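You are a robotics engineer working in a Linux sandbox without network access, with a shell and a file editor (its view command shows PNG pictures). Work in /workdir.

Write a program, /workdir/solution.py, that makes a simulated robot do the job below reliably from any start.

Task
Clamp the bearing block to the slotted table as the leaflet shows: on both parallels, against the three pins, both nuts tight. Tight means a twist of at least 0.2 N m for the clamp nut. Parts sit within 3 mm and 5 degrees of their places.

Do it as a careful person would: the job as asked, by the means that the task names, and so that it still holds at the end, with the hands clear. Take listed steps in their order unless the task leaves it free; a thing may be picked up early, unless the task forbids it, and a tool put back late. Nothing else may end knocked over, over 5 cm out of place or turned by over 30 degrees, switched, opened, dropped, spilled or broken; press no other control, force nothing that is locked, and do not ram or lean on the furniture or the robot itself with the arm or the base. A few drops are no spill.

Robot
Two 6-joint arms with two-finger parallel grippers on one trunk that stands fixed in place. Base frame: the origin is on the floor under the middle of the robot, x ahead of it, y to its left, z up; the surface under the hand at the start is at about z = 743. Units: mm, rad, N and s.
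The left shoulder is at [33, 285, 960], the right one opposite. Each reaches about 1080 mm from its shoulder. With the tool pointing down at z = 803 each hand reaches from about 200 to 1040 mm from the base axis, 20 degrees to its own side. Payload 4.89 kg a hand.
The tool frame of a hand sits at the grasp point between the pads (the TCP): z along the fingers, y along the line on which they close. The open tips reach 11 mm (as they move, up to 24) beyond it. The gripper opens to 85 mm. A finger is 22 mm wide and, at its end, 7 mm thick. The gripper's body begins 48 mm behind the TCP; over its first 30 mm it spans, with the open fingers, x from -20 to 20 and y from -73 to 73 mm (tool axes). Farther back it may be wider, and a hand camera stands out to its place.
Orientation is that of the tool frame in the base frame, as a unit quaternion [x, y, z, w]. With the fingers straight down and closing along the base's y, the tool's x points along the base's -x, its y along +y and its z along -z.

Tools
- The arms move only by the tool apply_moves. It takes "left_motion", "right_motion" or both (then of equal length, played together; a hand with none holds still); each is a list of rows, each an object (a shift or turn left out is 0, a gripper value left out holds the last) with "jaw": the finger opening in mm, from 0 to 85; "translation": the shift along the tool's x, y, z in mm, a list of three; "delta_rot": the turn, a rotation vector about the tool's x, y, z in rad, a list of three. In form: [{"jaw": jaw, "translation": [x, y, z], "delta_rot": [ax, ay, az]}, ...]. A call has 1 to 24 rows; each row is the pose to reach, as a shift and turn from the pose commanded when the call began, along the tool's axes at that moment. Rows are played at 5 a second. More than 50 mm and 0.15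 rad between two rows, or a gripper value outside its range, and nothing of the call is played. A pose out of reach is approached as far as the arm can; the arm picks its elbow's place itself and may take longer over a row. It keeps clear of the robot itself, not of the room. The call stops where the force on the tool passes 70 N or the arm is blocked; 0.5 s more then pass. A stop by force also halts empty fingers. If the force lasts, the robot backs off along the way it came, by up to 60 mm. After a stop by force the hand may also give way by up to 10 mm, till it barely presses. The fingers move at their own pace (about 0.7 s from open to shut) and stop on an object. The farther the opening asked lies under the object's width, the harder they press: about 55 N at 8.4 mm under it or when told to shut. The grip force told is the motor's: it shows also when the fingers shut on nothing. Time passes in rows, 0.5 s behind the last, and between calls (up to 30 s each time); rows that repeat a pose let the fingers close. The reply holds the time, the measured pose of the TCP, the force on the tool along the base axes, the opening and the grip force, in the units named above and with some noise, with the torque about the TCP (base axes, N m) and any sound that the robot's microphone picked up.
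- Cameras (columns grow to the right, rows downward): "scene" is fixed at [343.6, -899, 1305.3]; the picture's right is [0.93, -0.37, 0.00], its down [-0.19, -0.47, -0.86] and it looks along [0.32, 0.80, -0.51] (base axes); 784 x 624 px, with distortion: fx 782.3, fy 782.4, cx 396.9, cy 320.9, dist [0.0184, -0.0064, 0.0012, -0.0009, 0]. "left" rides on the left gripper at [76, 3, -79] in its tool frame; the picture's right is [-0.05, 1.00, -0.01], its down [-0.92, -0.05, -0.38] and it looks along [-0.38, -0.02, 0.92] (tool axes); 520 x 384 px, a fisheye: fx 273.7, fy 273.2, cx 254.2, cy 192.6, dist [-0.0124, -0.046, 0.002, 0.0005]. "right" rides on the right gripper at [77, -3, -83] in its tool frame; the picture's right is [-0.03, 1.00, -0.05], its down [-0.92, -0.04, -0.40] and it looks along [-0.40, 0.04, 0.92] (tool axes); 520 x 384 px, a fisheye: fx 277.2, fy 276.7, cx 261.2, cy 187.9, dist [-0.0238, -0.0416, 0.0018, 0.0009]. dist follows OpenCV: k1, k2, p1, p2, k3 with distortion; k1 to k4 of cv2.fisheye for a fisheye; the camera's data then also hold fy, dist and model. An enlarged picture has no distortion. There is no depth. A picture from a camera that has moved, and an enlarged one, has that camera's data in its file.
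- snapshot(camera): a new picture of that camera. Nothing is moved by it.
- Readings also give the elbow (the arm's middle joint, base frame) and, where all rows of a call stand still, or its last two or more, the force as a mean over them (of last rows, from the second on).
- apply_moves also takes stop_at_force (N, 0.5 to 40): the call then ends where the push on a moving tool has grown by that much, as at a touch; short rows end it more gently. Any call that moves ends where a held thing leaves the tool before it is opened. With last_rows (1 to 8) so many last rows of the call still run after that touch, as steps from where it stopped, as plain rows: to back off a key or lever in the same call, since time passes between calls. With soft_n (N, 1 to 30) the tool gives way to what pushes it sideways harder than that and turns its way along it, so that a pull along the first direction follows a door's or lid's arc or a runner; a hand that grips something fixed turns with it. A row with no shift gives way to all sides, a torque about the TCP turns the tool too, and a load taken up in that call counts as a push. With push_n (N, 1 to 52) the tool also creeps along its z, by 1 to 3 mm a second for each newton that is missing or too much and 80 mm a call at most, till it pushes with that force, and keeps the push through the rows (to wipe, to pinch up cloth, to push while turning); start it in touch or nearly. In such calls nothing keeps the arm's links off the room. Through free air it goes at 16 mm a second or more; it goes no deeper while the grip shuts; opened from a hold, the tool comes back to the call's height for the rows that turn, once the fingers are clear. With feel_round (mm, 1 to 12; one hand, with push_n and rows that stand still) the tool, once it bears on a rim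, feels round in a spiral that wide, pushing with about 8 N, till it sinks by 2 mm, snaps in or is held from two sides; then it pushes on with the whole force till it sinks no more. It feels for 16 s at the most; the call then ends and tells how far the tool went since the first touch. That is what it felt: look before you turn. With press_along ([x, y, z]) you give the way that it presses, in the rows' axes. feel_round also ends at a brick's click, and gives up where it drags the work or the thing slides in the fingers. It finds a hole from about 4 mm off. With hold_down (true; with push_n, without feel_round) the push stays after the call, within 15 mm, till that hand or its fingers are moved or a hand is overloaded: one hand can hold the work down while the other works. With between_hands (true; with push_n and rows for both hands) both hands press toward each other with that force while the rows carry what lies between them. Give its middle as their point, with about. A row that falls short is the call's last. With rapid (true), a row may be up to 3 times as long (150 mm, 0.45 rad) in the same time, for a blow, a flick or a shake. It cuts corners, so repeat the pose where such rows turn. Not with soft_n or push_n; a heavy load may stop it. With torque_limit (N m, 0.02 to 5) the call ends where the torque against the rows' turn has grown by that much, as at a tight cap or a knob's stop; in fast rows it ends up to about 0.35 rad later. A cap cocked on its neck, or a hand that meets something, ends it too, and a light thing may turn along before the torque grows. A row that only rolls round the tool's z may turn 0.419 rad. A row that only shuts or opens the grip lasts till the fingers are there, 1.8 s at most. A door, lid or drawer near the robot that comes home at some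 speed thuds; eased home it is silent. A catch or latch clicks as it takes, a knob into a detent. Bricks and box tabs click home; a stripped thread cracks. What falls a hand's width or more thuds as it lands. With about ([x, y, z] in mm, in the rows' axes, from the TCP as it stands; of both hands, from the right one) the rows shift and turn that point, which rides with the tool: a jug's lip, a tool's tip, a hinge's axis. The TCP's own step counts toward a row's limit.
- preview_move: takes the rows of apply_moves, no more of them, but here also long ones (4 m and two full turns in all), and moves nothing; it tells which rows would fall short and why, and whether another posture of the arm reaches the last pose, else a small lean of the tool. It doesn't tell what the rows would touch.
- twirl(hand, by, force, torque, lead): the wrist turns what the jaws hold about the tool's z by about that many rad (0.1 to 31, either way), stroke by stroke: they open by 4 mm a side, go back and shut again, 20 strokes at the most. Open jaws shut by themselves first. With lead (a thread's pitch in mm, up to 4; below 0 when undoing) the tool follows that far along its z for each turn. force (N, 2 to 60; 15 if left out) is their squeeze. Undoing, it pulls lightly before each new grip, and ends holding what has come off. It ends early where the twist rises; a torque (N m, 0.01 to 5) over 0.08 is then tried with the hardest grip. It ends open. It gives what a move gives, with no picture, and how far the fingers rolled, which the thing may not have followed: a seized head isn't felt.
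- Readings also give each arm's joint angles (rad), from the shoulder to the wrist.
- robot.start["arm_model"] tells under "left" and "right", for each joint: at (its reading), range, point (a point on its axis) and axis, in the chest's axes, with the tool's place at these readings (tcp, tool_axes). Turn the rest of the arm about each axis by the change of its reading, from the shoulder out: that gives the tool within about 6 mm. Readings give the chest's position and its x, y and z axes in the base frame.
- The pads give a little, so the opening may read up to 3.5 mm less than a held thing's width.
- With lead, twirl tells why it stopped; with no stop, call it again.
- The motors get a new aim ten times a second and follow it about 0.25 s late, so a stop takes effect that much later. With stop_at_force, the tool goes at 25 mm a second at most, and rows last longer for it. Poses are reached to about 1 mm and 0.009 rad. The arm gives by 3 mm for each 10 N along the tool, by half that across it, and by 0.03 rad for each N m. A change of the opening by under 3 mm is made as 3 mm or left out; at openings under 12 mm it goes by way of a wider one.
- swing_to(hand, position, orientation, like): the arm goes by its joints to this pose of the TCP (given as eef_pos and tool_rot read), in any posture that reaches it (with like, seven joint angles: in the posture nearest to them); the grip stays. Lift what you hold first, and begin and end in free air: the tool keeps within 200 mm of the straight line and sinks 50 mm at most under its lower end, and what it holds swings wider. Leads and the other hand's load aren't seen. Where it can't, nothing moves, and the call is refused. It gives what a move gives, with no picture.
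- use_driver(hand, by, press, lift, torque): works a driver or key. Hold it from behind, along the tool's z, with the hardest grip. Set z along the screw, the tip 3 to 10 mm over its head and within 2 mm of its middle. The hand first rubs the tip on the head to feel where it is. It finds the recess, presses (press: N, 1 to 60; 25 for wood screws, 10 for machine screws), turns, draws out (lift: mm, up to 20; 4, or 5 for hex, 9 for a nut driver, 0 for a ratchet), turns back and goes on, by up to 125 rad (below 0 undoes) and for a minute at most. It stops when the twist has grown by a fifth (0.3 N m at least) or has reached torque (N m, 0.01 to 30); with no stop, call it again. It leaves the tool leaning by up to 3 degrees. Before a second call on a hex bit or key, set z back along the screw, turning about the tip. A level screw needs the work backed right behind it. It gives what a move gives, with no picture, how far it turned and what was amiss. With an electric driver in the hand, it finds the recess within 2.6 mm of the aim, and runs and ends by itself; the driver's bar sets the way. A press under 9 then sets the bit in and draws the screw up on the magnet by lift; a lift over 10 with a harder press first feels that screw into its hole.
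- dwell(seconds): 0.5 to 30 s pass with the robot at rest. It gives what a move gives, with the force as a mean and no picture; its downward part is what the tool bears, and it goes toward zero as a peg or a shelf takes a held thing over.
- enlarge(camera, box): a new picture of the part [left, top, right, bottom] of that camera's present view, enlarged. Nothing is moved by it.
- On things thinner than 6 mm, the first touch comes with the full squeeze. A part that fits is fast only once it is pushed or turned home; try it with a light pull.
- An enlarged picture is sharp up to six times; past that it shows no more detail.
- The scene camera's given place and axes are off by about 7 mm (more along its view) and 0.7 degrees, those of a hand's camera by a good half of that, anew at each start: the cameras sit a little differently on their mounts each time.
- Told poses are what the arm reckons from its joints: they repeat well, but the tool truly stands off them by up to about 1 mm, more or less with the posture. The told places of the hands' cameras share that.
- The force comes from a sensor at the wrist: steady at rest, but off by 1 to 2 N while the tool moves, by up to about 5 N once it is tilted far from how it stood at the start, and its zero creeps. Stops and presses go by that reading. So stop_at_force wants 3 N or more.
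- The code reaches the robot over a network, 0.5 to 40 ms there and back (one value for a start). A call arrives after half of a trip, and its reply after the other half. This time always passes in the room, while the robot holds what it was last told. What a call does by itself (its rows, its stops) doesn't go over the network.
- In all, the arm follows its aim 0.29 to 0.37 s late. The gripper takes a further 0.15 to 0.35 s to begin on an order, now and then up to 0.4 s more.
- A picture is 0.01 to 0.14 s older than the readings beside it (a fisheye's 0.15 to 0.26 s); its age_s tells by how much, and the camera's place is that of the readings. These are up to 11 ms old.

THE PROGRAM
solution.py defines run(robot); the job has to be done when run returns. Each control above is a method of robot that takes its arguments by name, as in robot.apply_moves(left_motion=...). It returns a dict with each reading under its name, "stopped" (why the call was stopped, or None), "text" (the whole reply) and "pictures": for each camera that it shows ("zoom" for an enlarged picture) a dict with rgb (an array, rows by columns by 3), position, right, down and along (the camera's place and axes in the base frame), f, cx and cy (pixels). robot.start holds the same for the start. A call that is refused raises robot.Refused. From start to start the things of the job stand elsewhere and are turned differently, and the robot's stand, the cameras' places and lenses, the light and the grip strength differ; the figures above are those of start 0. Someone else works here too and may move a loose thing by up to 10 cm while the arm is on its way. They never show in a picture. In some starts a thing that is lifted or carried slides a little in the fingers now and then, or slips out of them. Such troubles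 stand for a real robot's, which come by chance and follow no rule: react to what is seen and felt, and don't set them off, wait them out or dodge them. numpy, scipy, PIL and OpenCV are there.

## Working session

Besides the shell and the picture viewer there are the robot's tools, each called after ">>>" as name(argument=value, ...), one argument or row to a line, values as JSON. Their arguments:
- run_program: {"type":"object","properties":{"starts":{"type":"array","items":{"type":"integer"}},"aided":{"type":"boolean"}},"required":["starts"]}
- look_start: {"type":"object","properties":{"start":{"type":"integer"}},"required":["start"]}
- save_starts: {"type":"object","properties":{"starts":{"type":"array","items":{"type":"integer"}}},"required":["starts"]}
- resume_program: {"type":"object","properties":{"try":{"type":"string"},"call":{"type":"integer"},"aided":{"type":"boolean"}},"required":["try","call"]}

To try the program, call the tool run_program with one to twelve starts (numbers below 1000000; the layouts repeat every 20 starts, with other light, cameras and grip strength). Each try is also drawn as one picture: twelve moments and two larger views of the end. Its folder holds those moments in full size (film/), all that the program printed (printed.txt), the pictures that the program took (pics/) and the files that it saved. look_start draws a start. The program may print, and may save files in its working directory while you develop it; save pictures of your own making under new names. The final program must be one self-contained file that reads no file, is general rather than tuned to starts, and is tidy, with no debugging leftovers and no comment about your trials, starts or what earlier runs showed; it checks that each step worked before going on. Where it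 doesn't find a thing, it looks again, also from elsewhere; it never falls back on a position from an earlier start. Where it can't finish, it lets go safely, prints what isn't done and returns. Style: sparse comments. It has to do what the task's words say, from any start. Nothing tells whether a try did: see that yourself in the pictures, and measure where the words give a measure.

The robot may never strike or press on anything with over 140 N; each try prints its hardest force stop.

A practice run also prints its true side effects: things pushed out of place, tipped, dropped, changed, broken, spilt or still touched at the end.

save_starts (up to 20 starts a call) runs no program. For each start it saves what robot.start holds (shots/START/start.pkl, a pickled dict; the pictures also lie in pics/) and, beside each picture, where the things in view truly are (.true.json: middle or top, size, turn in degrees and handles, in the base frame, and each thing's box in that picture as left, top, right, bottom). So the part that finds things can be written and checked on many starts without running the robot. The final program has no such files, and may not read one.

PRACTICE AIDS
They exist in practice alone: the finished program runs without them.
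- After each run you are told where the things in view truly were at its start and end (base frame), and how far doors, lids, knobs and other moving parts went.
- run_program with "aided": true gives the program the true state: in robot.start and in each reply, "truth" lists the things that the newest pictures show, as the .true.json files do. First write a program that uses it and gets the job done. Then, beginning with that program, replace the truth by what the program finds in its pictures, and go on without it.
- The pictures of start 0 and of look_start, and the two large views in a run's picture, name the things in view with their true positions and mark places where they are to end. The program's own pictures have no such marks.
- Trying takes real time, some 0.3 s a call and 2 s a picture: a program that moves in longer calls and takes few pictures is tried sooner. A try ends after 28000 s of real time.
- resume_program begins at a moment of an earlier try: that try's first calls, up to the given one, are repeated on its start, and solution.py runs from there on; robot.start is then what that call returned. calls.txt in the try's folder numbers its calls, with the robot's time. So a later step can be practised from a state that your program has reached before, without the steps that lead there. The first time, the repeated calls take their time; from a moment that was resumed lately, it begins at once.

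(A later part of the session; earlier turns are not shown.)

```bash
cd /workdir && cat src/c_view.py src/d_arm.py src/e_find.py
```

```text
# ---------------------------------------------------------------- pictures

class View:
    """A picture and its camera. For a hand's camera, arm.fix corrects the told place."""

    def __init__(self, picture, arm=None):
        self.arm = arm
        self.rgb = np.asarray(picture["rgb"])
        self.told = np.eye(4)
        self.told[:3] = np.array([picture[key] for key in ("right", "down", "along", "position")]).T
        self.focal = np.array([picture["f"], picture.get("fy", picture["f"])])
        self.centre = np.array([picture["cx"], picture["cy"]]) - 0.5
        self.model, self.dist = picture.get("model"), picture.get("dist")
        self.soft = cv2.GaussianBlur(self.rgb.astype(np.float32), (0, 0), 0.8) + 25
        self.odd = -5 * greenness(self.tones)
        self.opening = arm.opening if arm else None
        self.mask_hand()

    @property
    def tones(self):
        return np.log(self.soft)

    @property
    def camera(self):
        return shifted(self.told, self.arm.bias) @ self.arm.fix if self.arm else self.told

    @property
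    def eye(self):
        return self.camera[:3, 3]

    @property
    def tool(self):
        return shifted(self.told, self.arm.bias) @ inv(self.arm.mount)

    def project(self, points):
        p = apply(inv(self.camera), points)
        r, k = np.maximum(np.hypot(p[..., 0], p[..., 1]), 1e-9), self.dist
        if self.model == "fisheye":
            a = np.minimum(np.arctan2(r, p[..., 2]), 1.4)
            aa = a * a
            xy = p[..., :2] * (a * (1 + aa * (k[0] + aa * (k[1] + aa * (k[2] + aa * k[3])))) / r)[..., None]
        else:
            xy = p[..., :2] / np.maximum(p[..., 2], 0.2 * r)[..., None]
            if self.model:
                rr = np.minimum((xy * xy).sum(-1, keepdims=True), 1)
                xy = xy * (1 + rr * (k[0] + rr * k[1]) + 2 * (xy @ [k[3], k[2]])[..., None]) + rr * [k[3], k[2]]
        return xy * self.focal + self.centre

    def mask_hand(self):
        """Notes how far each pixel lies from the camera's own hand and from the picture's border."""
        free = np.zeros(self.rgb.shape[:2], np.uint8)
        free[1:-1, 1:-1] = 1
        if self.model == "fisheye":
            free &= cv2.circle(0 * free, tuple(int(c) for c in self.centre), int(self.focal[0]), 1, -1)
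        if self.arm:
            for corners in hand_shape(self.opening).corners[:10] + [PALM]:
                pixels = self.project(apply(self.tool @ FROM_HAND, corners))
                cv2.fillConvexPoly(free, cv2.convexHull(np.int32(pixels.round())), 0)
        self.room = cv2.distanceTransform(free, cv2.DIST_L2, 3)

    def covers(self, pixels, margin=4):
        return sample(self.room, pixels) > margin


def sample(image, pixels):
    if pixels.ndim == 2:
        return sample(image, pixels[None])[0] if len(pixels) else np.zeros((0,) + image.shape[2:])
    return cv2.remap(image, pixels.astype(np.float32), None, cv2.INTER_LINEAR, borderMode=cv2.BORDER_REPLICATE)


def find_edges(view, pixels, normals, span, against_bench=False):
    """For each pixel, the offset along its normal to the best edge near it, and that edge's contrast."""
    steps = np.arange(-np.ceil(span) - 2, np.ceil(span) + 3)
    across = pixels[:, None] + steps[:, None] * normals[:, None]
    side = (normals[:, ::-1] * [1, -1])[:, None]
    strips = [sample(view.soft, across + k * side) for k in (-1.5, 0, 1.5)]
    mean = sum(strips) / 3
    level = mean[:, 2:-2].mean(-1)
    slope = contrast(mean[:, 2:] - mean[:, :-2])
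    askew = contrast(strips[2] - strips[0])[:, 2:-2] / 1.5
    before, here, after = slope[:, :-2], slope[:, 1:-1], slope[:, 2:]
    strength = here / level * ((here >= before) & (here > after) & (askew < 0.6 * here + 0.01 * level))
    if against_bench:
        odd = sample(view.odd, across)
        strength *= ramp(odd[:, :-4] - odd[:, 4:], 0.1, 0.4)
    best = np.arange(len(pixels)), (strength * np.exp(-1.4 * (steps[2:-2] / span) ** 2)).argmax(1)
    bend = np.minimum(before[best] - 2 * here[best] + after[best], -1e-6)
    return steps[2:-2][best[1]] + np.clip(0.5 * (before[best] - after[best]) / bend, -0.5, 0.5), strength[best]


def contrast(change):
    grey = change.mean(-1)
    return np.sqrt(grey ** 2 + 2 * ((change - grey[..., None]) ** 2).sum(-1))


def greenness(tones):
    return tones[..., 1] - (tones[..., 0] + tones[..., 2]) / 2


def ramp(value, low, high):
    return np.clip((value - low) / (high - low), 0, 1)


class Match:
    """The edges that a shape at pose T should show in a view, paired with those found within span mm."""

    def __init__(self, view, shape, T, span, others=(), against_bench=False):
        self.view = view
        index, outline = shape.visible_edges(apply(inv(T), view.eye))
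        points = apply(T, shape.points[index])
        pixels = view.project(points)
        along = view.project(points + 0.1 * shape.tangents[index] @ T[:3, :3].T) - pixels
        length = 10 * norm(along) * shape.lengths[index]
        self.px_per_mm = view.focal[0] / norm(apply(T, shape.middle) - view.eye)
        self.span = max(1.5, span * self.px_per_mm)
        keep = view.covers(pixels, 2 + view.focal[0] / 130) & (outline | (not against_bench))
        for other in others:
            if keep.any():
                keep[keep] = ~other.hides(view.eye, points[keep])
        self.whole = length.sum()
        self.share = length[keep].sum() / max(self.whole, 1e-9)
        self.points, self.length, self.outline = shape.points[index[keep]], length[keep], outline[keep]
        self.normals = unit(along[keep])[:, ::-1] * [1, -1]
        outside = view.project(points + 0.1 * (shape.one + shape.other)[index] @ T[:3, :3].T) - pixels
        self.normals[(self.normals * outside[keep]).sum(1) < 0] *= -1
        self.offsets = strength = np.zeros(0)
        if keep.any():
            self.offsets, strength = find_edges(view, pixels[keep], self.normals, self.span, against_bench)
        self.found = pixels[keep] + self.offsets[:, None] * self.normals
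        self.strength = ramp(strength, 0.025, 0.085)

    def misses(self, T):
        return ((self.view.project(apply(T, self.points)) - self.found) * self.normals).sum(1)

    def weights(self, misses):
        scatter = np.hypot(0.4, 0.15 * self.px_per_mm)
        return self.strength * self.length / 8 / scatter ** 2 / (1 + (2.5 * misses / self.span) ** 2)

    def support(self):
        """The length of edge that is found where it should be, the length looked for, and the whole length."""
        weight = self.length * np.where(self.outline, 1, 0.5)
        slack = np.hypot(0.8, 0.5 * self.px_per_mm)
        found = weight * self.strength * ramp(abs(self.offsets), 1.6 * slack, 0.8 * slack)
        return found.sum(), weight.sum(), self.whole


def refine(x, sigma, misses, weights, rounds=3):
    """Reweighted Gauss-Newton on x, which is drawn toward zero with the spread sigma."""
    free = np.flatnonzero(sigma)
    here = misses(x)
    slopes = np.array([(misses(x + 1e-4 * np.eye(len(x))[i]) - here) / 1e-4 for i in free]).T
    prior = 1 / np.asarray(sigma, float)[free] ** 2
    step = np.zeros(len(free))
    for _ in range(rounds):
        w = weights(here + slopes @ step)
        step = -np.linalg.solve(slopes.T @ (slopes * w[:, None]) + np.diag(prior),
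                                slopes.T @ (w * here) + prior * x[free])
    x = x.copy()
    x[free] += step
    return x


def weigh(matches, misses):
    pieces = np.split(misses, np.cumsum([len(m.points) for m in matches]))
    return np.concatenate([m.weights(piece) for m, piece in zip(matches, pieces)] + [np.ones(len(pieces[-1]))])


def support(matches):
    found, wanted, whole = np.sum([m.support() for m in matches] + [(0, 1e-6, 0)], axis=0)
    return found / max(wanted, 0.12 * whole)


def fit(views, things, sigma, spans, others=(), frame=None, against_bench=False):
    """The common move that lays things onto their edges, and the share of their edges that is then found.

    sigma: how far they may shift along and turn about the frame's axes.
    """
    frame = pose(things[0].middle) if frame is None else frame
    pairs = list(itertools.product(views, things))

    def move(y):
        return frame @ pose(y[:3], y[3:]) @ inv(frame)

    def match(span):
        return [Match(view, thing.shape, move(x) @ thing.T, span, [other for other in others if other is not thing],
                      against_bench) for view, thing in pairs]

    def misses(y):
        D = move(y)
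        return np.concatenate([m.misses(D @ thing.T) for m, (_, thing) in zip(matches, pairs)])

    x = np.zeros(6)
    for span in spans:
        matches = match(span)
        x = refine(x, sigma, misses, lambda values: weigh(matches, values))
    return move(x), support(match(1))


def fitted(views, thing, *args, **options):
    D, score = fit(views, [thing], *args, **options)
    return Thing(thing.kind, thing.shape, D @ thing.T, score)


# ---------------------------------------------------------------- arms

class Trouble(Exception):
    """A step did not work."""


class Dropped(Trouble):
    """The part left the fingers."""


class Mislaid(Trouble):
    """A part is not where it was thought to be."""

    def __init__(self, message, thing):
        super().__init__(message)
        self.thing = thing


class Hopeless(Exception):
    """The job can't be finished."""


def attitude(lean, spin):
    """The tool's orientation: spun about the vertical from DOWN, then leant by a rotation vector."""
    return pose(turn=lean) @ pose(turn=spin * Z) @ DOWN


def lean_and_spin(T):
    lean = swing(-Z, T[:3, 2])
    return lean, heading((pose(turn=-lean) @ T @ DOWN)[:3, 0])


class Arm:
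    """One arm. Poses are those it tells plus bias, so that both arms agree on where the table is."""

    def __init__(self, robot, name):
        self.robot, self.name, self.reading = robot, name, robot.start
        self.side = 1 if name == "left" else -1
        self.bias, self.fix, self.mounts = np.zeros(3), np.eye(4), []
        self.gripped = 0.0
        self.aim = self.tool
        self.note_mount(robot.start["pictures"][name])
        model = robot.start["arm_model"][name]
        point, axis = np.array(model["point"]), np.array(model["axis"])
        self.base = point[0] + robot.start["chest position"]
        self.offset = (point[5] - point[0]) @ axis[1]
        self.length = sum(norm(np.cross(point[b] - point[a], axis[1])) for a, b in ((1, 3), (3, 4)))
        self.wrist_link = abs((point[6] - point[4]) @ axis[5])
        self.hand_length = abs((model["tcp"] - point[5]) @ axis[6])
        self.roll_sign = np.sign(axis[6] @ self.aim[:3, 2])
        self.rest = shifted(DOWN, self.base + [290, -120 * self.side, 90])

    @property
    def tool(self):
        turn = Rotation.from_quat(self.reading[self.name + "_tool_rot"]).as_rotvec()
        return pose(self.reading[self.name + "_eef_pos"] + self.bias, turn)

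    @property
    def opening(self):
        return self.reading[self.name + "_opening"]

    @property
    def twist(self):
        return self.reading[self.name + "_torque"][2]

    @property
    def roll(self):
        return self.roll_sign * self.reading[self.name + "_joint angles"][-1]

    def posture(self, T):
        """For a tool pose: the shoulder's bearing, the wrist's roll, the arm's stretch, the wrist's joints."""
        wrist = T[:3, 3] - self.hand_length * T[:3, 2]
        out = wrist - self.base
        bearing = heading(out) - np.arcsin(np.clip(self.offset / norm(out[:2]), -1, 1))
        across = np.array([-np.sin(bearing), np.cos(bearing), 0])
        link = unit(np.cross(T[:3, 2], across))
        middle = wrist - self.wrist_link * link
        inner = middle - self.offset * across
        roll = np.arctan2(-link @ T[:3, 1], -link @ T[:3, 0])
        return bearing, roll, norm(inner - self.base), np.array([wrist, middle, inner])

    def reaches(self, T, spare=0.0):
        _, roll, stretch, joints = self.posture(T)
        idle_hand = self.rest[:2, 3] * [1, -1]
        return (abs(roll) < 2.95 - spare / 100 and 260 < stretch < self.length - 8 - spare
                and norm(np.vstack([joints, T[:3, 3]])[:, :2] - idle_hand).min() > 210 + spare)

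    def between(self, start, end, step=45.0, turn=0.14):
        """Poses from start to end, spinning the way round that the wrist allows."""
        (lean0, spin0), (lean1, spin1) = lean_and_spin(start), lean_and_spin(end)
        by_joints = sum(self.posture(end)[:2]) - sum(self.posture(start)[:2])
        spin = by_joints + wrap(spin1 - spin0 - by_joints)
        shift = end[:3, 3] - start[:3, 3]
        n = int(max(norm(shift) / step, (abs(spin) + norm(lean1 - lean0)) / turn)) + 1
        return [shifted(attitude(lean0 + f * (lean1 - lean0), spin0 + f * spin), start[:3, 3] + f * shift)
                for f in np.arange(1, n + 1) / n]

    def play(self, poses, jaw=None, **options):
        """Plays the poses as rows; returns why that was stopped, or None."""
        for first in range(0, len(poses), 24):
            batch = poses[first:first + 24]
            rows = [{"translation": D[:3, 3].tolist(), "delta_rot": rotvec(D).tolist()}
                    for D in (inv(self.aim) @ T for T in batch)]
            if jaw is not None:
                rows[0]["jaw"] = float(np.clip(jaw, 0, 85))
            try:
                self.reading = self.robot.apply_moves(**{self.name + "_motion": rows}, **options)
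            except self.robot.Refused as refusal:
                raise Trouble(f"a move was refused: {refusal}") from None
            stopped = self.reading["stopped"]
            self.aim = self.tool if stopped else batch[-1]
            if "left the tool" in (stopped or "") or self.opening < self.gripped - 5:
                self.gripped = 0.0
                raise Dropped("a part slipped out of the fingers")
            if stopped:
                return stopped
        return None

    def move(self, stations, jaw=None, step=45.0, **options):
        """Goes by the stations. The arm has a dead band, so one reading corrects the aim only in part."""
        poses = []
        for start, end in zip([self.aim] + list(stations), stations):
            poses += self.between(start, end, step)
        stopped = self.play(poses + poses[-1:] * 2, jaw, **options)
        error = inv(self.aim) @ self.tool
        far = norm(error[:3, 3]) > 1.5 or norm(rotvec(error)) > 0.015
        self.aim = self.tool if far else self.aim @ pose(0.6 * error[:3, 3], 0.4 * rotvec(error))
        return stopped or ("it fell short" if norm(error[:3, 3]) > 8 else None)

    def go(self, *stations, jaw=None, step=45.0):
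        stopped = self.move(stations, jaw, step)
        if stopped:
            raise Trouble(f"the {self.name} arm did not get there: {stopped}")

    def feel(self, target, force, step=2.0):
        """A slow move that ends at a touch; tells whether it did."""
        return bool(self.move([target], None, step, stop_at_force=force))

    def screw(self, angle, lead=0.0, step=0.4, about=None, **options):
        """Turns the tool clockwise, seen from above, and sinks by the lead for each turn."""
        axis = self.aim[:3, 2] if about is None else -Z
        angles = np.linspace(0, angle, int(abs(angle) / step) + 2)[1:]
        return self.play([shifted(turned(self.aim, a * axis, about), -lead * a / (2 * np.pi) * Z) for a in angles],
                         **options)

    def set_jaw(self, opening):
        self.gripped = 0.0
        self.play([self.aim] * 3, opening)

    def grip(self, width):
        """Shuts the fingers; tells whether they hold something that wide."""
        self.set_jaw(0)
        self.gripped = width if abs(self.opening - width) < 4 else 0.0
        return self.gripped > 0

    def note_mount(self, picture):
        told = np.eye(4)
        told[:3] = np.array([picture[key] for key in ("right", "down", "along", "position")]).T
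        self.mounts.append(inv(self.tool) @ shifted(told, self.bias))
        mean = np.mean(self.mounts, axis=0)
        self.mount = pose(mean[:3, 3], rotvec(mean))

    def look(self):
        picture = self.robot.snapshot(camera=self.name)["pictures"][self.name]
        self.note_mount(picture)
        return View(picture, self)


# ---------------------------------------------------------------- finding the table and the leaflet

def ground(x0, x1, y0, y1, z, step):
    grid = np.mgrid[x0:x1:step, y0:y1:step].transpose(1, 2, 0)
    return np.dstack([grid, np.full(grid.shape[:2], float(z))])


def rough_table(views, bench):
    """The best place for a grey plate with green all round it: its merit, pose and scale."""
    grid = ground(300, 1100, -600, 600, bench + LEDGE, 4)
    grey, seen = np.zeros((2,) + grid.shape[:2])
    for view in views:
        pixels = view.project(grid)
        covered, green = view.covers(pixels, 12), sample(greenness(view.tones), pixels)
        least, usual = np.percentile(green[covered], [8, 70])
        grey += covered * (2 * ramp(green, usual, least) - 1)
        seen += covered
    grey = np.float32(grey / np.maximum(seen, 1))
    places = []
    for yaw, scale in itertools.product(np.radians(np.arange(-135, -44, 2.5)), (0.93, 0.97, 1.01, 1.05)):
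        local = abs(apply(flat(0, 0, 0, -yaw), ground(-200, 201, -200, 201, 0, 4)))
        beyond = np.maximum(local[..., 0] - 154 * scale, local[..., 1] - 75 * scale) - 2
        inside, outside = (-40 < beyond) & (beyond < 0), (0 < beyond) & (beyond < 30)
        kernel = np.float32(inside / inside.sum() - outside / outside.sum()) / 2
        merit = cv2.filter2D(grey, -1, kernel, borderType=cv2.BORDER_CONSTANT)
        best = np.unravel_index(merit.argmax(), merit.shape)
        places.append((merit[best], flat(*grid[best][:2], bench, yaw), scale))
    return max(places, key=lambda place: place[0])


def calibrate(views, arms, table, scale, spans, touches=()):
    """Fits the table's pose and scale together with each camera's seat and each arm's bias.

    touches: (arm, told height of its fingertips on the table's top).
    """
    plain, detailed = table_shape(1, False), table_shape(1)
    x = np.concatenate([np.zeros(5)] + [np.r_[arm.fix[:3, 3], rotvec(arm.fix), arm.bias] for arm in arms])

    def adopt(y):
        for arm, own in zip(arms, y[5:].reshape(-1, 9)):
            arm.fix, arm.bias = pose(own[:3], own[3:6]), own[6:]
        return table @ flat(*y[:4]) @ np.diag([scale + y[4]] * 3 + [1])

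    def misses(y):
        T = adopt(y)
        felt = [(height + arm.bias[2] - apply(T, TOP * Z)[2]) / 0.01 for arm, height in touches]
        return np.concatenate([m.misses(T) for m in matches] + [felt])

    for span in spans:
        coarse = span > 3.5
        matches = [Match(view, plain if coarse else detailed, adopt(x), span, against_bench=coarse) for view in views]
        sigma = [20, 20, 10, 0.1, 0.05] + ([3, 3, 6] + [0.005] * 3 + [0 if coarse else 0.1] * 3) * len(arms)
        x = refine(x, sigma, misses, lambda values: weigh(matches, values))
    adopt(x)
    return table @ flat(*x[:4]), scale + x[4], min(support([m for m in matches if m.view.arm is arm]) for arm in arms)


def find_leaflet(views, table):
    """The leaning sheet behind the table: light just inside its border, darker just outside."""
    up, along = np.linspace(10, 150, 8), np.linspace(-200, 200, 16)
    inside, outside = (np.array([[side * (210 + out), v, 0] for v in up for side in SIGNS]
                                + [[u, -out, 0] for u in along]) for out in (-10, 10))
    spots = apply(table, ground(-200, 300, 120, 360, 0, 10)).reshape(-1, 1, 3)
    places = []
    for yaw in heading(table[:3, 0]) + np.radians(np.arange(-24, 25, 3)):
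        T = flat(0, 0, 0, yaw) @ SHEET_LEAN
        merit = 0
        for view in views:
            a, b = (view.project(spots + apply(T, ring)) for ring in (inside, outside))
            step = np.log(sample(view.soft, a) / sample(view.soft, b))[..., 0]
            merit += (np.clip(step, -0.6, 0.6) * (view.covers(a) & view.covers(b))).sum(1)
        places.append((merit.max(), shifted(T, spots[merit.argmax(), 0])))
    T = max(places, key=lambda place: place[0])[1]
    return fitted(views, Thing("leaflet", SHEET, T), (20, 20, 0, 0.03, 0, 0.1), (12, 8, 5, 3, 2),
                  frame=T @ inv(SHEET_LEAN))
```

```bash
cd /workdir && cat src/f_detect.py src/f_hull.py
```

```text
# ---------------------------------------------------------------- finding the parts

CELL = 2


def oddness(view, bench_points):
    """For each pixel, from 0 to 1, how little it looks like the green bench around it."""
    tones = view.tones
    colour = np.dstack([tones.mean(2), greenness(tones), tones[..., 2] - tones[..., 0]])
    pixels = view.project(bench_points)
    pixels = pixels[view.covers(pixels)]
    bench = np.zeros(view.room.shape, np.uint8)
    bench[tuple(np.int32(pixels).T[::-1])] = 1
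    bench = (cv2.dilate(bench, np.ones((15, 15))) > 0) & (view.room > 4) if len(pixels) > 20 else view.room > 4
    around = np.median(colour[bench], axis=0)
    for limits, blur in (((0.6, 0.08, 0.15), 20), ((0.2, 0.05, 0.1), 12)):
        like = np.float32((abs(colour - around) < limits).all(2) & bench)[..., None]
        sums = cv2.blur(cv2.blur(np.dstack([like * colour, like]), (2 * blur,) * 2), (2 * blur,) * 2)
        around = (sums[..., :3] + 0.02 * around) / (sums[..., 3:] + 0.02)
    light, green, blue = np.moveaxis(colour - around, 2, 0)
    return ramp(np.sqrt((light / 0.3) ** 2 + (np.minimum(green, 0) / 0.1) ** 2 + (blue / 0.22) ** 2), 0.45, 1.1)


def solidity(views, grid):
    """For a grid of points, how surely all views show something there, and how many views show the place."""
    total, least, count = np.zeros((3,) + grid.shape[:2], np.float32)
    least += 1
    for view in views:
        near = norm((grid - view.eye)[..., :2]) < 1.25 * (view.eye - grid)[..., 2]
        for box in ndimage.find_objects(near.astype(int)):
            pixels = view.project(grid[box])
            covered, odd = view.covers(pixels, 6) & near[box], sample(view.odd, pixels)
            total[box] += covered * odd
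            count[box] += covered
            least[box] = np.minimum(least[box], np.where(covered, odd, 1))
    return np.float32((count >= 2) * (0.7 * ramp(total / np.maximum(count, 1), 0.4, 1) + 0.3 * least)), count


def shadow(shape, T, corner, size):
    """The cells that a shape covers from above, in a grid of that size that begins at that corner."""
    mask = np.zeros(size, np.uint8)
    for corners in shape.corners:
        cells = (apply(T, corners)[:, :2] - corner) / CELL
        cv2.fillConvexPoly(mask, cv2.convexHull(np.int32(16 * cells[:, ::-1])), 1, shift=4)
    return mask > 0


def grown(mask, by):
    return cv2.distanceTransform(np.uint8(~mask), cv2.DIST_L2, 3) * CELL <= by


def best_overlap(patch, shape, rest, yaws):
    """Where a shape's shadow covers the patch best: the merit, the cell and the yaw."""
    half = int(shape.radius / CELL) + 5
    places = []
    for yaw in yaws:
        inside = shadow(shape, flat(0, 0, 0, yaw) @ rest, -half * CELL, (2 * half + 1,) * 2)
        outside = grown(inside, 7) & ~inside
        merit = cv2.filter2D(patch, -1, np.float32(inside / inside.sum() - outside / outside.sum()),
                             borderType=cv2.BORDER_CONSTANT)
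        places.append((merit.max(), np.unravel_index(merit.argmax(), merit.shape), yaw))
    return max(places)


def nearest_views(views, point, count=6):
    seeing = [view for view in views if view.covers(view.project(point[None]), 12)[0]]
    return sorted(seeing, key=lambda view: norm(view.eye - point))[:count]


class Bench:
    """What stands where. Grids are laid out in the table's frame."""

    def __init__(self, table, scale, leaflet):
        self.scale = scale
        self.shapes = {kind: Shape(*drawing, scale) for kind, drawing in DRAWINGS.items()}
        self.table = Thing("table", table_shape(scale), table)
        foot = flat(*leaflet[:2, 3], table[2, 3], heading(leaflet[:3, 0]))
        self.leaflet = Thing("leaflet", STAND, foot @ FROM_HAND)
        self.walls = Thing("walls", WALLS, table)
        self.things, self.riddles, self.clutter = [], [], np.zeros((0, 3))
        self.cells = ground(-590, 600, -270, 410, 0, CELL)
        self.bare = np.zeros(self.cells.shape[:2], bool)

    @property
    def height(self):
        return self.table.T[2, 3]

    def others(self, *left_out):
        return [thing for thing in [self.table, self.leaflet, self.walls] + self.things if thing not in left_out]

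    def around(self, thing, within=70):
        return [other for other in self.others(thing) if other.distance(thing.middle) < thing.shape.radius + within]

    def footprint(self, thing):
        return shadow(thing.shape, inv(self.table.T) @ thing.T, self.cells[0, 0, :2], self.bare.shape)

    def covered(self, things, margin):
        return grown(np.any([self.footprint(thing) for thing in things], axis=0), margin)

    def over_table(self, point, margin=0.0):
        return (abs(apply(inv(self.table.T), point))[:2] < np.multiply((154, 75), self.scale) + margin).all()

    def missing(self):
        return [kind for kind, spots in STEPS.items() for _ in spots[sum(t.kind == kind for t in self.things):]]

    def above(self, thing):
        """The parts that a part would meet on its way straight up."""
        raised = [thing.at(shifted(thing.T, z * Z)) for z in (2, 8, 16, 26, 38, 50)]
        return [other for other in self.around(thing, 50)
                if other.kind in STEPS and any(other.overlaps(ghost) for ghost in raised)]

    def burden(self, thing):
        return [other for other in self.above(thing) if other.middle[2] > thing.middle[2]
                and not (other.place and other.kind in ("pin", "bolt"))]

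    def settled(self, views, thing):
        """The part laid onto a level surface, if it nearly lies so; a round one gets its y axis level."""
        T, shape = thing.T, thing.shape
        if thing.kind in ROUND:
            T = T @ flat(0, 0, 0, heading(-T[2]))
        for S, face in itertools.product(flips(thing), [-Z] + OTHER_FACES[thing.kind]):
            tilt = swing((T @ S)[:3, :3] @ unit(np.array(face, float)), -Z)
            level = thing.at(turned(T @ S, tilt, thing.middle))
            gaps = self.height + self.scale * np.array([0, LEDGE, TOP, 42, 62]) - level.points[:, 2].min()
            if norm(tilt) < 0.1 and abs(gaps).min() < 1.5:
                level.T = shifted(level.T, min(gaps, key=abs) * Z)
                level = fitted(views, level, (2, 2, 0, 0, 0, 0.05), (2, 1.5), self.around(level))
                if level.score > thing.score - 0.06:
                    return level
        return Thing(thing.kind, shape, T, thing.score)

    def mark_odd(self, views):
        open_bench = ~self.covered([self.table, self.leaflet], 30) & (abs(self.cells[..., 1] - 50) < 280)
        for view in views:
            view.odd = oddness(view, apply(self.table.T, self.cells[::4, ::4][open_bench[::4, ::4]]))

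    def detect(self, views, middle=None, radius=np.inf):
        """Finds anew what lies on the bench within a circle."""
        middle = self.table.middle if middle is None else middle
        self.things = [t for t in self.things if self.over_table(t.middle) or norm((t.middle - middle)[:2]) > radius]
        self.clutter = self.clutter[norm((self.clutter - middle)[:, :2]) > radius]
        grid = apply(self.table.T, self.cells)
        self.mark_odd(views)
        (low, count), (high, _) = (solidity(views, grid + z * Z) for z in (4, 11))
        solid, away = np.maximum(low, high), norm((grid - middle)[..., :2])
        self.bare = np.where((count >= 2) & (away < radius), solid < 0.3, self.bare)
        solid *= ~self.covered(self.others(), 4)
        todo = (solid > 0.3) & (away < radius + 70)
        self.riddles = []
        while todo.any():
            labels = ndimage.label(todo, np.ones((3, 3)))[0]
            blob = labels == np.bincount(labels[todo]).argmax()
            if blob.sum() < 10:
                break
            small = np.ptp(np.argwhere(blob), axis=0).max() * CELL < 260
            thing = self.identify(views, solid, blob) if small else None
            if thing:
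                self.things += [thing] + self.pins_in(views, thing)
                solid *= ~self.covered([thing], 4)
                todo &= ~self.covered([thing], 6)
                self.bare |= self.covered([thing], 10)
            else:
                todo &= ~blob
                if small and ndimage.binary_erosion(blob & (away < radius), np.ones((3, 3))).any():
                    columns = grid[blob & (away < radius)][::2, None] + np.arange(6, 125, 8)[:, None] * Z
                    firm = np.minimum.accumulate(solidity(views, columns)[0], axis=1) > 0.6
                    self.clutter = np.vstack([self.clutter, columns[firm]])
                    self.riddles.append(grid[blob].mean(0))

    def identify(self, views, solid, blob):
        """The part that explains a blob best, or None."""
        box = ndimage.find_objects(grown(blob, 14).astype(int))[0]
        filled = ndimage.binary_fill_holes(blob[box])
        patch = np.maximum(solid[box] * grown(blob, 4)[box], (filled & ~blob[box]) * solid[blob].mean())
        patch = np.float32(ramp(patch, 0, np.percentile(solid[blob], 70)))
        guesses = []
        for kind, shape in self.shapes.items():
            for face in [-Z] + OTHER_FACES.get(kind, []):
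                rest, upright = resting(shape, face), face[2] == -1
                area = shadow(shape, rest, -90, (90, 90)).sum()
                if 0.2 < area / filled.sum() < 2.2:
                    yaws = np.radians(np.arange(0, 180 if upright else 360, 9))
                    yaws = yaws[:1] if kind in ROUND and abs(face[2]) == 1 else yaws
                    merit, cell, yaw = best_overlap(patch, shape, rest, yaws)
                    spot = self.table.T @ flat(*self.cells[box][cell], yaw)
                    guesses.append((merit, kind, spot, rest, upright, len(yaws) > 1))
        found = []
        for merit, kind, spot, rest, upright, directed in sorted(guesses, key=lambda g: -g[0] - 0.3 * g[4]):
            shape, near = self.shapes[kind], nearest_views(views, spot[:3, 3])
            size = np.ptp(apply(rest, shape.points), axis=0)
            over = apply(spot, [[(0, 0, size[2] + 0.75 * size[:2].min() + 10)]])
            sure = {thing.kind for _, thing in found if thing.score > 0.7}
            if merit < 0.42 or sure and kind not in sure or kind in ROUND and solidity(views, over)[0].max() > 0.9:
                continue
            turns = [0] if not directed or kind in ("pin", "parallel", "block", "dowel block") else [0, 180]
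            if kind == "packer" or kind == "bolt" and upright:
                turns = [0, 90, 180, 270] if kind == "packer" else [0, 60, 120]
            for turn in np.radians(turns):
                thing = Thing(kind, shape, spot @ flat(0, 0, 0, turn) @ rest)
                sigma, others = (5, 5, 0, 0, 0, 0.2 * directed), self.around(thing)
                thing = fitted(near, thing, sigma, (9, 5), others, against_bench=True)
                thing = fitted(near, thing, sigma, (3, 2, 1.5), others)
                if blob[self.footprint(thing)].sum() > 0.3 * self.footprint(thing).sum():
                    found.append((thing.score + 0.3 * merit + 0.08 * upright, thing))
        found.sort(key=lambda f: -f[0])
        return found[0][1] if found and found[0][1].score > 0.55 and found[0][1].kind != "small nut" else None

    def pins_in(self, views, holder):
        pins = []
        for rim in holder.shape.rims if holder.kind == "dowel block" else []:
            pin = Thing("pin", self.shapes["pin"], holder.T @ flat(*rim.mean(0)[:2], 8 * self.scale))
            pin = fitted(nearest_views(views, pin.middle), pin, (1.5, 1.5, 1, 0, 0, 0), (3, 2, 1.5), [holder])
            if pin.score > 0.55:
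                pins.append(pin)
        return pins


# ---------------------------------------------------------------- finding a part that has fallen anyhow

VOXEL = 3


def change(view, before, points):
    """For each pixel, from 0 to 1, how much it differs from an earlier picture taken from about the same place."""
    now, then = view.project(points), before.project(points)
    warp = np.linalg.lstsq(np.c_[now, np.ones(len(now))], then, rcond=None)[0].T
    old = cv2.warpAffine(before.tones, warp, view.room.shape[::-1], flags=cv2.INTER_LINEAR | cv2.WARP_INVERSE_MAP,
                         borderMode=cv2.BORDER_REPLICATE)
    new = view.tones - np.median(sample(view.tones - old, now), axis=0)
    return ramp(contrast(new - np.clip(new, cv2.erode(old, None), cv2.dilate(old, None))), 0.02, 0.1)


class Hull:
    """The space in which the views show something that no known thing accounts for.

    earlier: views from the same places, if there are any; shown: the things that were there then.
    """

    def __init__(self, bench, views, middle, reach, earlier=(), shown=()):
        self.bench, self.views = bench, views
        self.corner = shifted(bench.table.T, (middle - bench.table.middle) * [1, 1, 0]) @ flat(*-reach, VOXEL / 2)
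        size = (np.r_[2 * reach, 111] / VOXEL).astype(int)
        grid = apply(self.corner, VOXEL * np.indices(size).reshape(3, size[0], -1).transpose(1, 2, 0))
        bench.mark_odd(views)
        for view, before in zip(views, earlier):
            view.odd = np.minimum(view.odd, change(view, before, bench.table.points))
        odd, seen = np.zeros((2, len(views)) + grid.shape[:2], np.float32)
        for i, view in enumerate(views):
            pixels = view.project(grid)
            odd[i], seen[i] = sample(view.odd, pixels), view.covers(pixels)
        some = (odd * seen).sum(0) > 1.2
        points, odd, seen = grid[some], odd[:, some], seen[:, some] > 0
        for view, clear in zip(views, seen):
            rays = points - view.eye
            behind = view.eye + rays * (bench.height - view.eye[2]) / rays[:, 2:]
            for thing in bench.others():
                ends, grow = (points, 0) if thing in shown else (behind, 1.5)
                clear[clear] = ~thing.hides(view.eye, ends[clear], grow)
        count = seen.sum(0)
        self.solid = np.zeros(size, np.float32)
        self.solid[some.reshape(size)] = ramp((odd * seen).sum(0) / (count + 0.4), 0.45, 0.85) * (count > 1)

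    def relief(self):
        """The height of what a part could lie on, for each column of the hull."""
        heights = np.full(self.solid.shape[:2], -VOXEL / 2, np.float32)
        prisms = [apply(inv(self.corner) @ thing.T, corners) for thing in [self.bench.table] + self.bench.things
                  for corners in thing.shape.corners if thing.kind != "bolt"]
        for corners in sorted(prisms, key=lambda corners: corners[:, 2].max()):
            outline = cv2.convexHull(np.int32(16 * corners[:, 1::-1] / VOXEL))
            cv2.fillConvexPoly(heights, outline, corners[:, 2].max(), shift=4)
        return cv2.erode(heights, None)

    def value(self, points):
        index = np.moveaxis(apply(inv(self.corner), points), -1, 0) / VOXEL
        return ndimage.map_coordinates(self.solid, index, order=1)

    def guesses(self, shape, count=2000):
        """Poses at rest that put a shape's skin into the hull and its surroundings outside it, the best first."""
        random = np.random.default_rng(0)
        seeds = VOXEL * np.argwhere(ndimage.uniform_filter(self.solid, 3) > 0.45)
        if not len(seeds):
            return []
        cloud = random.uniform(shape.low - 7, shape.high + 7, (5000, 3))
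        depth = shape.distance(cloud)
        probes = np.vstack([cloud[abs(depth + 2) < 2][:100], cloud[abs(depth - 5) < 2][:100]]) - shape.middle
        relief = self.relief()

        def merit(turns, middles):
            points = probes @ turns.transpose(0, 2, 1) + middles[:, None]
            values, skin = self.value(points), apply(inv(self.corner), points[:, :100])
            above = skin[..., 2] - sample(relief, skin[..., 1::-1] / VOXEL)
            afloat = 0.015 * abs(above.min(1) - 2) + 0.005 * above.mean(1)
            return values[:, :100].mean(1) - 0.5 * values[:, 100:].mean(1) - afloat

        turns = Rotation.from_quat(random.normal(size=(count, 4))).as_matrix()
        middles = apply(self.corner, random.choice(seeds, count))
        merits = merit(turns, middles)
        for spread in np.geomspace(8, 1, 45):
            steps = random.normal(0, spread, (2, len(merits), 3))
            tried = Rotation.from_rotvec(steps[0] / 25).as_matrix() @ turns, middles + steps[1]
            new = merit(*tried)
            better = new > merits
            turns[better], middles[better], merits[better] = tried[0][better], tried[1][better], new[better]
            keep = np.argsort(-merits)[:int(0.95 * len(merits))]
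            turns, middles, merits = turns[keep], middles[keep], merits[keep]
        return [pose(middle, rotvec(turn)) @ pose(-shape.middle) for turn, middle in zip(turns, middles)]

    def sharpened(self, thing):
        sigma, others = (5, 5, 5, 0.2, 0.2, 0.2), self.bench.around(thing, 40)
        thing = fitted(self.views, thing, sigma, (7, 4), others, against_bench=True)
        return fitted(self.views, thing, sigma, (3, 2, 1.5), others)

    def merit(self, thing):
        sunk = any(thing.overlaps(other, 2.5) for other in self.bench.around(thing, 0) if other.kind != "bolt")
        return thing.score + 0.3 * self.value(thing.points).mean() - 0.2 * sunk

    def find(self, kind):
        shape, tried = self.bench.shapes[kind], []
        for T in self.guesses(shape):
            guess = Thing(kind, shape, T)
            if len(tried) < 14 and all(other.distance(guess.points[::3]).max() > 3 for other in tried):
                tried.append(guess)
        best, before = max(map(self.sharpened, tried), key=self.merit, default=None), None
        turns = [np.pi * X, np.pi * Y, np.pi / 2 * X, np.pi / 2 * Z, *(0.35 * np.eye(3)), *(-0.35 * np.eye(3))]
        while best and (not before or self.merit(best) > self.merit(before) + 0.02):
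            nearby = [best.at(shifted(turned(best.T, best.T[:3, :3] @ turn, best.middle), -sunk * Z))
                      for turn in turns for sunk in (0, 5)]
            before, best = best, max([best, *map(self.sharpened, nearby)], key=self.merit)
        return self.bench.settled(self.views, best) if best and self.merit(best) > 0.62 else None
```

```bash
cd /workdir && cat src/g_plan.py; cat dev/drop.py; cat dev/rep.py
```

```text
# ---------------------------------------------------------------- choosing a grip

AROUND = [np.array([np.sin(a), np.cos(a), 0]) for a in np.radians([0, 90, 30, 150, 60, 120])]
# Per kind: the point that is gripped, the lines to close along, the width, how far the tips pass the point, a cost.
GRIPS = {
    "pin": [((0, 0, 33), [Y], 12, 10, 0), ((0, 0, 37), [Y], 12, 3, 30), ((0, 0, 21), [Z], 41, 3, 40)],
    "bolt": [((0, 0, 56), AROUND[:1], 8, 11, 0), ((0, 0, 56), AROUND[1:], 8, 11, 4), ((0, 0, 30), AROUND, 8, 9, 25),
             ((0, 0, 3), [X], 26, 3, 60), ((0, 0, 3), [Y], 17, 3, 60)],
    "parallel": [((x, 0, 8), [Y], 12, 5, abs(x)) for x in (0, 9, -9, 20, -20, 32, -32)]
                + [((x, 0, 7), [Z], 14, 3, 10 + abs(x)) for x in (0, 25, -25)] + [((0, 0, 7), [X], 80, 3, 20)],
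    "block": [((x, 0, 11), [Y], 50, 7, 2 * abs(x)) for x in (0, 7, -7, 15, -15)] + [((0, 0, 10), [Z], 20, 7, 10)],
    "packer": [((-3, 0, 24), [Y, -Y], 26, 12, 0), ((-9, 0, 34), [Y, -Y], 26, 6, 10), ((0, 0, 11), [Y, -Y], 26, 6, 25),
               ((0, 0, 14), [X, -X], 38, 7, 15), ((-13, 0, 39), [X, -X], 12, 2.5, 30)],
    "strap": [((x, 0, 7), [Y, -Y], 24, 4, abs(x + 3)) for x in (-3, -12, 6, -21, 15)]
             + [((-12, 0, 6), [Z], 12, 8, 10), ((0, 0, 6), [X], 76, 3, 30)],
    "nut": [((0, 0, 9.5), [Y], 28, 5, 0), ((0, 0, 6.5), [Y], 28, 4, 20), ((8, 0, 7), [Z], 14, 3, 40)],
}
# The face that a part is stood on in between, where one move can't set it upright.
HALFWAY = {"pin": X, "bolt": (0, 1, 0.072), "parallel": X, "block": X, "packer": X, "strap": -X, "nut": X}


def lean(T):
    return np.degrees(np.arccos(np.clip(-T[2, 2], -1, 1)))


def grips(kind, scale):
    """The ways to hold a part: their cost, the tool's pose in the part's frame and the width."""
    for point, lines, width, depth, cost in GRIPS[kind]:
        for line, tilt in itertools.product(lines, np.radians(np.arange(0, 360, 7.5))):
            down = X if line[2] else -Z
            T = pose(np.multiply(point, scale))
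            T[:3, :3] = np.array([np.cross(line, down), line, down]).T
            for aside, past, extra in ((0, depth, 0), (5, 4, 10), (8, 3, 16), (5, 1, 55), (0, 1, 60)):
                for x in {aside, -aside}:
                    pad = pose((x, 0, past * scale - fingertip(min(width * scale, 85))))
                    yield cost + extra, T @ pose(turn=tilt * Y) @ pad, width * scale


class Hop:
    """A way to take a part from one pose to another: each with the opening that has room there."""

    def __init__(self, cost, arm, thing, grip, width, start, end):
        self.cost, self.arm, self.thing, self.grip, self.width = cost, arm, thing, grip, width
        (start, self.opening), (self.end, self.release) = start, end
        self.pick = inv(thing.T) @ start @ grip


class Obstacles:
    """Things to keep the hand and the wrist off, and loose points of what is not known."""

    def __init__(self, things, clutter=np.zeros((0, 3))):
        clouds = [thing.points for thing in things] + [clutter]
        self.points = np.vstack(clouds)
        self.owners = np.repeat(np.arange(len(clouds)), [len(cloud) for cloud in clouds])
        self.large = [(i, thing, clouds[i][:, 2].max()) for i, thing in enumerate(things) if thing.shape.radius > 60]
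        self.vague = np.array([thing.kind in ("leaflet", "walls") for thing in things] + [False])
        self.tree = spatial.cKDTree(self.points)

    def gaps(self, T, opening, joints):
        """How far the hand at a tool pose and the wrist's joints stay from each thing."""
        hand = Thing("hand", hand_shape(opening), T @ FROM_HAND)
        gaps, own = np.full(len(self.vague), 99.0), hand.points
        near = np.array(self.tree.query_ball_point(hand.middle, hand.shape.radius + 8), int)
        local = apply(inv(hand.T), self.points[near])
        boxed = ((local > hand.shape.low - 8) & (local < hand.shape.high + 8)).all(1)
        np.minimum.at(gaps, self.owners[near[boxed]], hand.shape.distance(local[boxed]))
        away, nearest = self.tree.query(joints)
        np.minimum.at(gaps, self.owners[nearest], away - 62)
        for i, thing, top in self.large:
            away = thing.distance(np.vstack([joints, own[own[:, 2] < top + 25]]))
            gaps[i] = min(gaps[i], away[:3].min() - 62, away[3:].min(initial=99))
        return gaps - self.vague


class Planner:
    def __init__(self, bench, arms):
        self.bench, self.arms = bench, arms
        self.tall = Obstacles([bench.leaflet, bench.walls])

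    def headroom(self, arm, T, held=None):
        """How far a travelling hand stays from all that is tall; below zero if out of reach."""
        room = self.tall.gaps(T, 85, arm.posture(T)[3]).min()
        if held:
            room = min(room, self.bench.leaflet.distance(apply(T, held.points)).min())
        return room if arm.reaches(T) else -99

    def aloft(self, T, held=None):
        """The pose raised until the hand and what it holds pass over all parts."""
        points = apply(T @ FROM_HAND, hand_shape(12).hull)
        if held:
            points = np.vstack([points, apply(T @ held.T, held.shape.hull)])
        return shifted(T, max(0, self.bench.height + 90 * self.bench.scale + 12 - points[:, 2].min()) * Z)

    def route(self, arm, target, held=None):
        """Up and across over all parts, clear of the leaflet; a load goes round the table rather than over it."""
        bench = self.bench
        up, over = (self.aloft(T, held) for T in (arm.aim, target))
        direct = arm.between(up, over, 5, 0.02)
        start, end, home = (apply(inv(bench.table.T), T[:3, 3])[:2] for T in (up, over, arm.rest))
        inward = unit(home - (start + end) / 2)
        ways = [[]] + [[(start + end) / 2 + by * inward] for by in (50, 110, 180)]
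        ways += [[start + by * inward, end + by * inward] for by in (60, 130)]
        risk = np.ones(bench.bare.shape, np.float32)
        if held:
            risk += 5 * bench.covered([bench.table], 10) + 3 * bench.covered([bench.table], 45)
            risk += 3 * bench.covered(bench.others(), 25)
            ring = [(215 * i, y) for i in SIGNS for y in (-150, 0, 140)] + [(end[0], -150), (end[0], 140)]
            ways += [way for n in (1, 2) for way in itertools.permutations(ring, n)]

        def cost(way):
            corners = np.array([start, *way, end])
            cells = (np.linspace(corners[:-1], corners[1:], 50) - bench.cells[0, 0, :2]) / CELL
            return norm(np.diff(corners, axis=0)) @ sample(risk, cells[..., ::-1]).mean(0)

        def stations(way):
            corners = apply(bench.table.T, np.c_[[start, *way, end], np.zeros(len(way) + 2)])
            gone = np.cumsum(norm(np.diff(corners, axis=0)) + 1e-6)
            poses = [direct[round(share * (len(direct) - 1))] for share in gone / gone[-1]]
            return [up] + [shifted(T, (at - T[:3, 3]) * [1, 1, 0]) for T, at in zip(poses, corners[1:])]

        def room(route):
            return min(self.headroom(arm, T, held) for a, b in zip(route, route[1:]) for T in arm.between(a, b, 25))

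        wanted = min(20, room([up, up]), room([over, over])) - 1
        routes = [stations(way) for way in sorted(ways, key=cost)]
        return next((route for route in routes if room(route) > wanted), None) or max(routes, key=room)

    def stance(self, arm, thing, T, grip, width, obstacles):
        """What it costs to hold a part at a pose, and the best opening there."""
        tool, floor, best = T @ grip, self.bench.height, (np.inf, 0)
        if lean(tool) > (3 if thing.kind == "nut" and T[2, 3] > floor + 65 and T[2, 2] > 0.999 else 58):
            return best
        if apply(tool @ FROM_HAND, hand_shape(width).hull)[:, 2].min() < floor + 1.4 or not arm.reaches(tool, 4):
            return best
        _, roll, stretch, joints = arm.posture(tool)
        for opening in np.minimum(width + np.array([16, 10, 6]), 85):
            gaps = obstacles.gaps(tool, opening, joints)
            if gaps.min() > 1.5:
                hand = Thing("hand", hand_shape(opening), grip @ FROM_HAND)
                gaps = np.r_[gaps, hand.distance(thing.shape.points).min()]
            if gaps.min() > 1.5:
                best = min(best, ((np.maximum(7 + 5 * np.r_[obstacles.vague, 0] - gaps, 0) ** 2).sum(), opening))
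            if best[0] < 4 or gaps.min() < -4:
                break
        if (best[0] == np.inf or joints[:, 2].min() < floor + 72
                or not arm.reaches(self.aloft(tool, thing.at(inv(grip))), 2)):
            return np.inf, 0
        strain = 8 * ramp(abs(roll), 1, 3) + 10 * ramp(stretch, arm.length - 200, arm.length)
        return best[0] + lean(tool) + strain, best[1]

    def obstacles(self, *left_out):
        return Obstacles(self.bench.others(*left_out), self.bench.clutter)

    def askew(self, thing):
        """Poses that the closing fingers may turn a part into; gripping it so lets the arm reach farther."""
        out = min((thing.middle - arm.base for arm in self.arms), key=norm)
        axis = unit(np.cross(out, Z))
        return [(cost, turned(thing.T, turn, thing.middle))
                for cost, turn in ((30, 0.1 * axis), (50, 0.2 * axis), (50, 0.35 * Z), (50, -0.35 * Z))]

    def hop(self, thing, ends, limit, askew=False):
        """The cheapest way to bring a part to one of the ends, (cost, poses that it passes) each, or None."""
        obstacles = self.obstacles(thing)
        same = np.array(alike(thing))
        starts = [(cost, [T @ S]) for cost, T in [(0, thing.T)] + askew * self.askew(thing) for S in same]
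        ends = [(cost, [T @ S for T in path]) for cost, path in ends for S in same]
        costs = [np.array([cost for cost, _ in side]) for side in (starts, ends)]
        ups = [np.array([path[0][2, :3] for _, path in side]) for side in (starts, ends)]
        options = []
        for cost, grip, width in grips(thing.kind, self.bench.scale):
            leans = [np.degrees(np.arccos(np.clip(-up @ grip[:3, 2], -1, 1))) for up in ups]
            bounds = [c + np.where(angle < 58, angle, np.inf) for c, angle in zip(costs, leans)]
            if width < 82:
                options.append((cost + bounds[0].min() + bounds[1].min(), cost, grip, width, bounds))

        def cheapest(side, bounds, budget):
            best = budget, None
            for i in np.argsort(bounds):
                if bounds[i] >= best[0]:
                    break
                extra, path = side[i]
                each, openings = zip(*(self.stance(arm, thing, T, grip, width, obstacles) for T in path))
                if extra + max(each) < best[0]:
                    best = extra + max(each), (path[-1], min(openings))
            return best

        found = None
        options.sort(key=lambda option: option[0])
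        for (least, cost, grip, width, bounds), arm in itertools.product(options, self.arms):
            if least >= limit:
                break
            taking, start = cheapest(starts, bounds[0], limit - cost - bounds[1].min())
            leaving, end = cheapest(ends, bounds[1], limit - cost - taking) if start else (0, None)
            if end:
                found = Hop(cost + taking + leaving, arm, thing, grip, width, start, end)
                limit = found.cost - 3
        return found

    def free_spots(self, thing, count=4):
        """Spots of bare bench with room for a part, near the table and within reach of both arms if possible."""
        bench = self.bench
        free = ndimage.binary_closing(bench.bare, np.ones((3, 3))) & ~bench.covered(bench.others(), 0)
        room = cv2.distanceTransform(np.uint8(free), cv2.DIST_L2, 3) * CELL - thing.shape.radius
        grid = apply(bench.table.T, bench.cells)
        farthest = np.max([norm((grid - arm.base)[..., :2]) for arm in self.arms], axis=0)
        cost = np.where(room > 6, 30 * ramp(room, 40, 6) + 0.3 * np.maximum(farthest - 780, 0), np.inf)
        cost += 0.03 * norm(bench.cells) + 0.3 * np.maximum(560 - grid[..., 0], 0)
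        spots = []
        while len(spots) < count and np.isfinite(cost.min()):
            best = np.unravel_index(cost.argmin(), cost.shape)
            spots.append((cost[best], bench.table.T @ pose(bench.cells[best])))
            cost[norm(grid - grid[best]) < 120] = np.inf
        return spots

    def resting_poses(self, thing):
        """Poses on free spots, with their costs: first the upright ones, then those on other faces."""
        spots = self.free_spots(thing)
        for faces in ([-Z], [HALFWAY[thing.kind]], OTHER_FACES[thing.kind]):
            yield [(cost, spot @ flat(0, 0, 0, yaw) @ resting(thing.shape, face)) for cost, spot in spots
                   for face in faces
                   for yaw in np.radians([0] if thing.kind in ROUND and face[2] else np.arange(0, 360, 45))]

    def detour(self, thing):
        """A way to a free spot, with the part set upright there, or else so that the next move can do that."""
        upright, *others = ([(cost, [T]) for cost, T in ends] for ends in self.resting_poses(thing))
        askew = thing.kind not in ROUND or abs(thing.T[2, 2]) < 0.9
        found = upright and self.hop(thing, upright, 300, askew)
        for ends in others:
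            if ends and not found:
                ends = [(cost + 120 * (not self.hop(thing.at(path[0]), upright, 260)), path) for cost, path in ends]
                found = self.hop(thing, ends, 400, askew)
        return found

    def shelf(self, arm, held, width):
        """Where a held part can be put down as it is held, and the opening that lets go of it; or None."""
        obstacles = self.obstacles()
        for ends in self.resting_poses(held):
            for (_, T), S in itertools.product(ends, alike(held)):
                cost, opening = self.stance(arm, held, T @ S, inv(held.T), width, obstacles)
                if cost < 120:
                    return T @ S, opening
        return None


class Place:
    """Where a part belongs; a bolt is set down lead_in away from there."""

    def __init__(self, bench, kind, x, y, z):
        yaw = np.pi if x > 0 and kind in ("packer", "strap") else 0
        self.bench, self.kind, self.side = bench, kind, np.sign(x)
        self.T = bench.table.T @ flat(*np.multiply((x, y, z), bench.scale), yaw)
        self.model = Thing(kind, bench.shapes[kind], self.T)
        self.lead_in = bench.table.T[:3, 0] * self.side * (81 * bench.scale + 2.5)
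        self.path = [shifted(self.T, self.lead_in)] * (kind == "bolt") + [self.T]

    @property
    def thing(self):
        return next((thing for thing in self.bench.things if thing.place is self), None)

    def suits(self, thing, shift, turn):
        """Whether a part sits here to within that shift and turn."""
        if self.kind in ROUND:
            turns = [np.arccos(np.clip((thing.T @ S)[2, 2], -1, 1)) for S in flips(thing)]
        else:
            turns = [norm(rotvec(inv(self.T) @ thing.T @ S)) for S in flips(thing)]
        return norm(thing.middle - self.model.middle) < shift and min(turns) < turn

    def engages(self, thing):
        """Whether a bolt stands in this half of the slot, or a nut on this bolt."""
        x, y, z = apply(inv(self.T), thing.T[:3, 3]) / self.bench.scale
        along = {"bolt": -64 < x * self.side < 80 and z < 3, "nut": abs(x) < 8 and abs(z) < 12}
        return along.get(self.kind, False) and abs(y) < 4 and thing.T[2, 2] > 0.95

    def blockers(self):
        earlier = list(STEPS)[:list(STEPS).index(self.kind) + 1]
        sweep = [shifted(self.T, share * self.lead_in) for share in np.linspace(0, 1, 1 + 4 * (self.kind == "bolt"))]
        return [thing for T in sweep for thing in self.bench.above(self.model.at(T))
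                if not (thing.place and thing.kind in earlier)]


# ======== dev: practice drops
DROPS = {}
_hover = Job.hover
def hover(self, T, rise):
    kind = self.held.kind
    if 'rng' not in DROPS or DROPS['job'] is not self:
        DROPS.clear(); DROPS['job'] = self; DROPS['rng'] = rng = np.random.default_rng()
        for k in rng.choice(list(STEPS), NDROP, replace=False): DROPS[k] = rng.integers(len(STEPS[k]))
    rng = DROPS['rng']
    if self.bench.over_table(T[:3, 3], 10) and kind in DROPS and sum(bool(t.place) and t.kind == kind for t in self.bench.things) >= DROPS[kind]:
        del DROPS[kind]
        route = self.planner.route(self.arm, self.holding(T, rise), self.held)
        poses = [P for a, b in zip(route, route[1:]) for P in self.arm.between(a, b, 20)]
        on = [i for i, P in enumerate(poses) if self.bench.over_table(P[:3, 3], 25)]
        n = max(3, rng.choice(on))
        self.arm.go(route[0], step=30); self.arm.play(poses[:n - 2]); self.arm.play(poses[n - 2:n + 1] + poses[n:n + 1] * 3, self.width + 16)
        log('INJECT', kind, tf(self.arm.tool[:3, 3]))
        raise Dropped('slipped (practice)')
    return _hover(self, T, rise)
Job.hover = hover
NDROP = 4
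import sys,glob,re
for run in sorted(glob.glob('/workdir/runs/%s*'%sys.argv[1]),key=lambda r:int(r.split('start')[1])):
    L=[re.sub(r' +',' ',l.strip()).replace('[ ','[') for l in open(run+'/log.txt')]
    out=[]; last=''; tw=[]; fin=[]; nd=0
    for i,l in enumerate(L):
        if l.startswith('TAKE'):
            last=l.split()[1]
            if any(m.startswith('MAKEWAY') for m in L[i-3:i]): out.append('%d:aside %s'%(i,l[5:].split(' open')[0]))
        if 'SLIPPED' in l: out.append('SLIP %s %s %s'%(last,l.split()[0],re.search(r'\[.*?\]',l)[0]))
        elif l.startswith('TROUBLE') and 'slipped' not in l: out.append('%d:%s'%(i,l[8:110]))
        elif l.startswith('#') and 'stopped' in l and 'feel_round' not in l: out.append(l[:170])
        elif l.startswith('TEXT'): out.append('%d:%s %s'%(i,last,l[5:100]))
        elif l.startswith(('HOLD','HULL','SLOWHOP','INJECT')) or 'Error' in l or l.endswith(('GONE','OFF')): out.append('%d:%s'%(i,l[:150]))
        elif l.startswith('DETECT'):
            if nd or not l.endswith('[]'): out.append(l if len(l)<130 else l[:14]+'..'+l[-60:])
            nd+=1
        elif l.startswith('PLACED nut'): tw+=[re.search(r'M(\S+)',m)[1] for m in L[:i] if 'tighten' in m and m.startswith('#')][-1:]
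        if l.startswith('INSPECT'): fin=[]
        if l.startswith('VERIFY'):
            x=[float(v) for v in re.findall(r'-?\d+\.\d+',l)]; fin.append((l.split()[1][:3],(x[0]**2+x[1]**2)**.5,x[-2],x[-1]))
    print(run.split('/')[-1],'seen',len(fin),'max',' '.join('%s%.1f/%.1f°'%w[:3] for w in fin if w[1]>1.3 or abs(w[2])>2),'low',' '.join('%s%.2f'%(w[0],w[3]) for w in fin if 0<w[3]<.55),'twist',*tw)
    for o in out[:int(sys.argv[2]) if sys.argv[2:] else 12]: print('  ',o)
```

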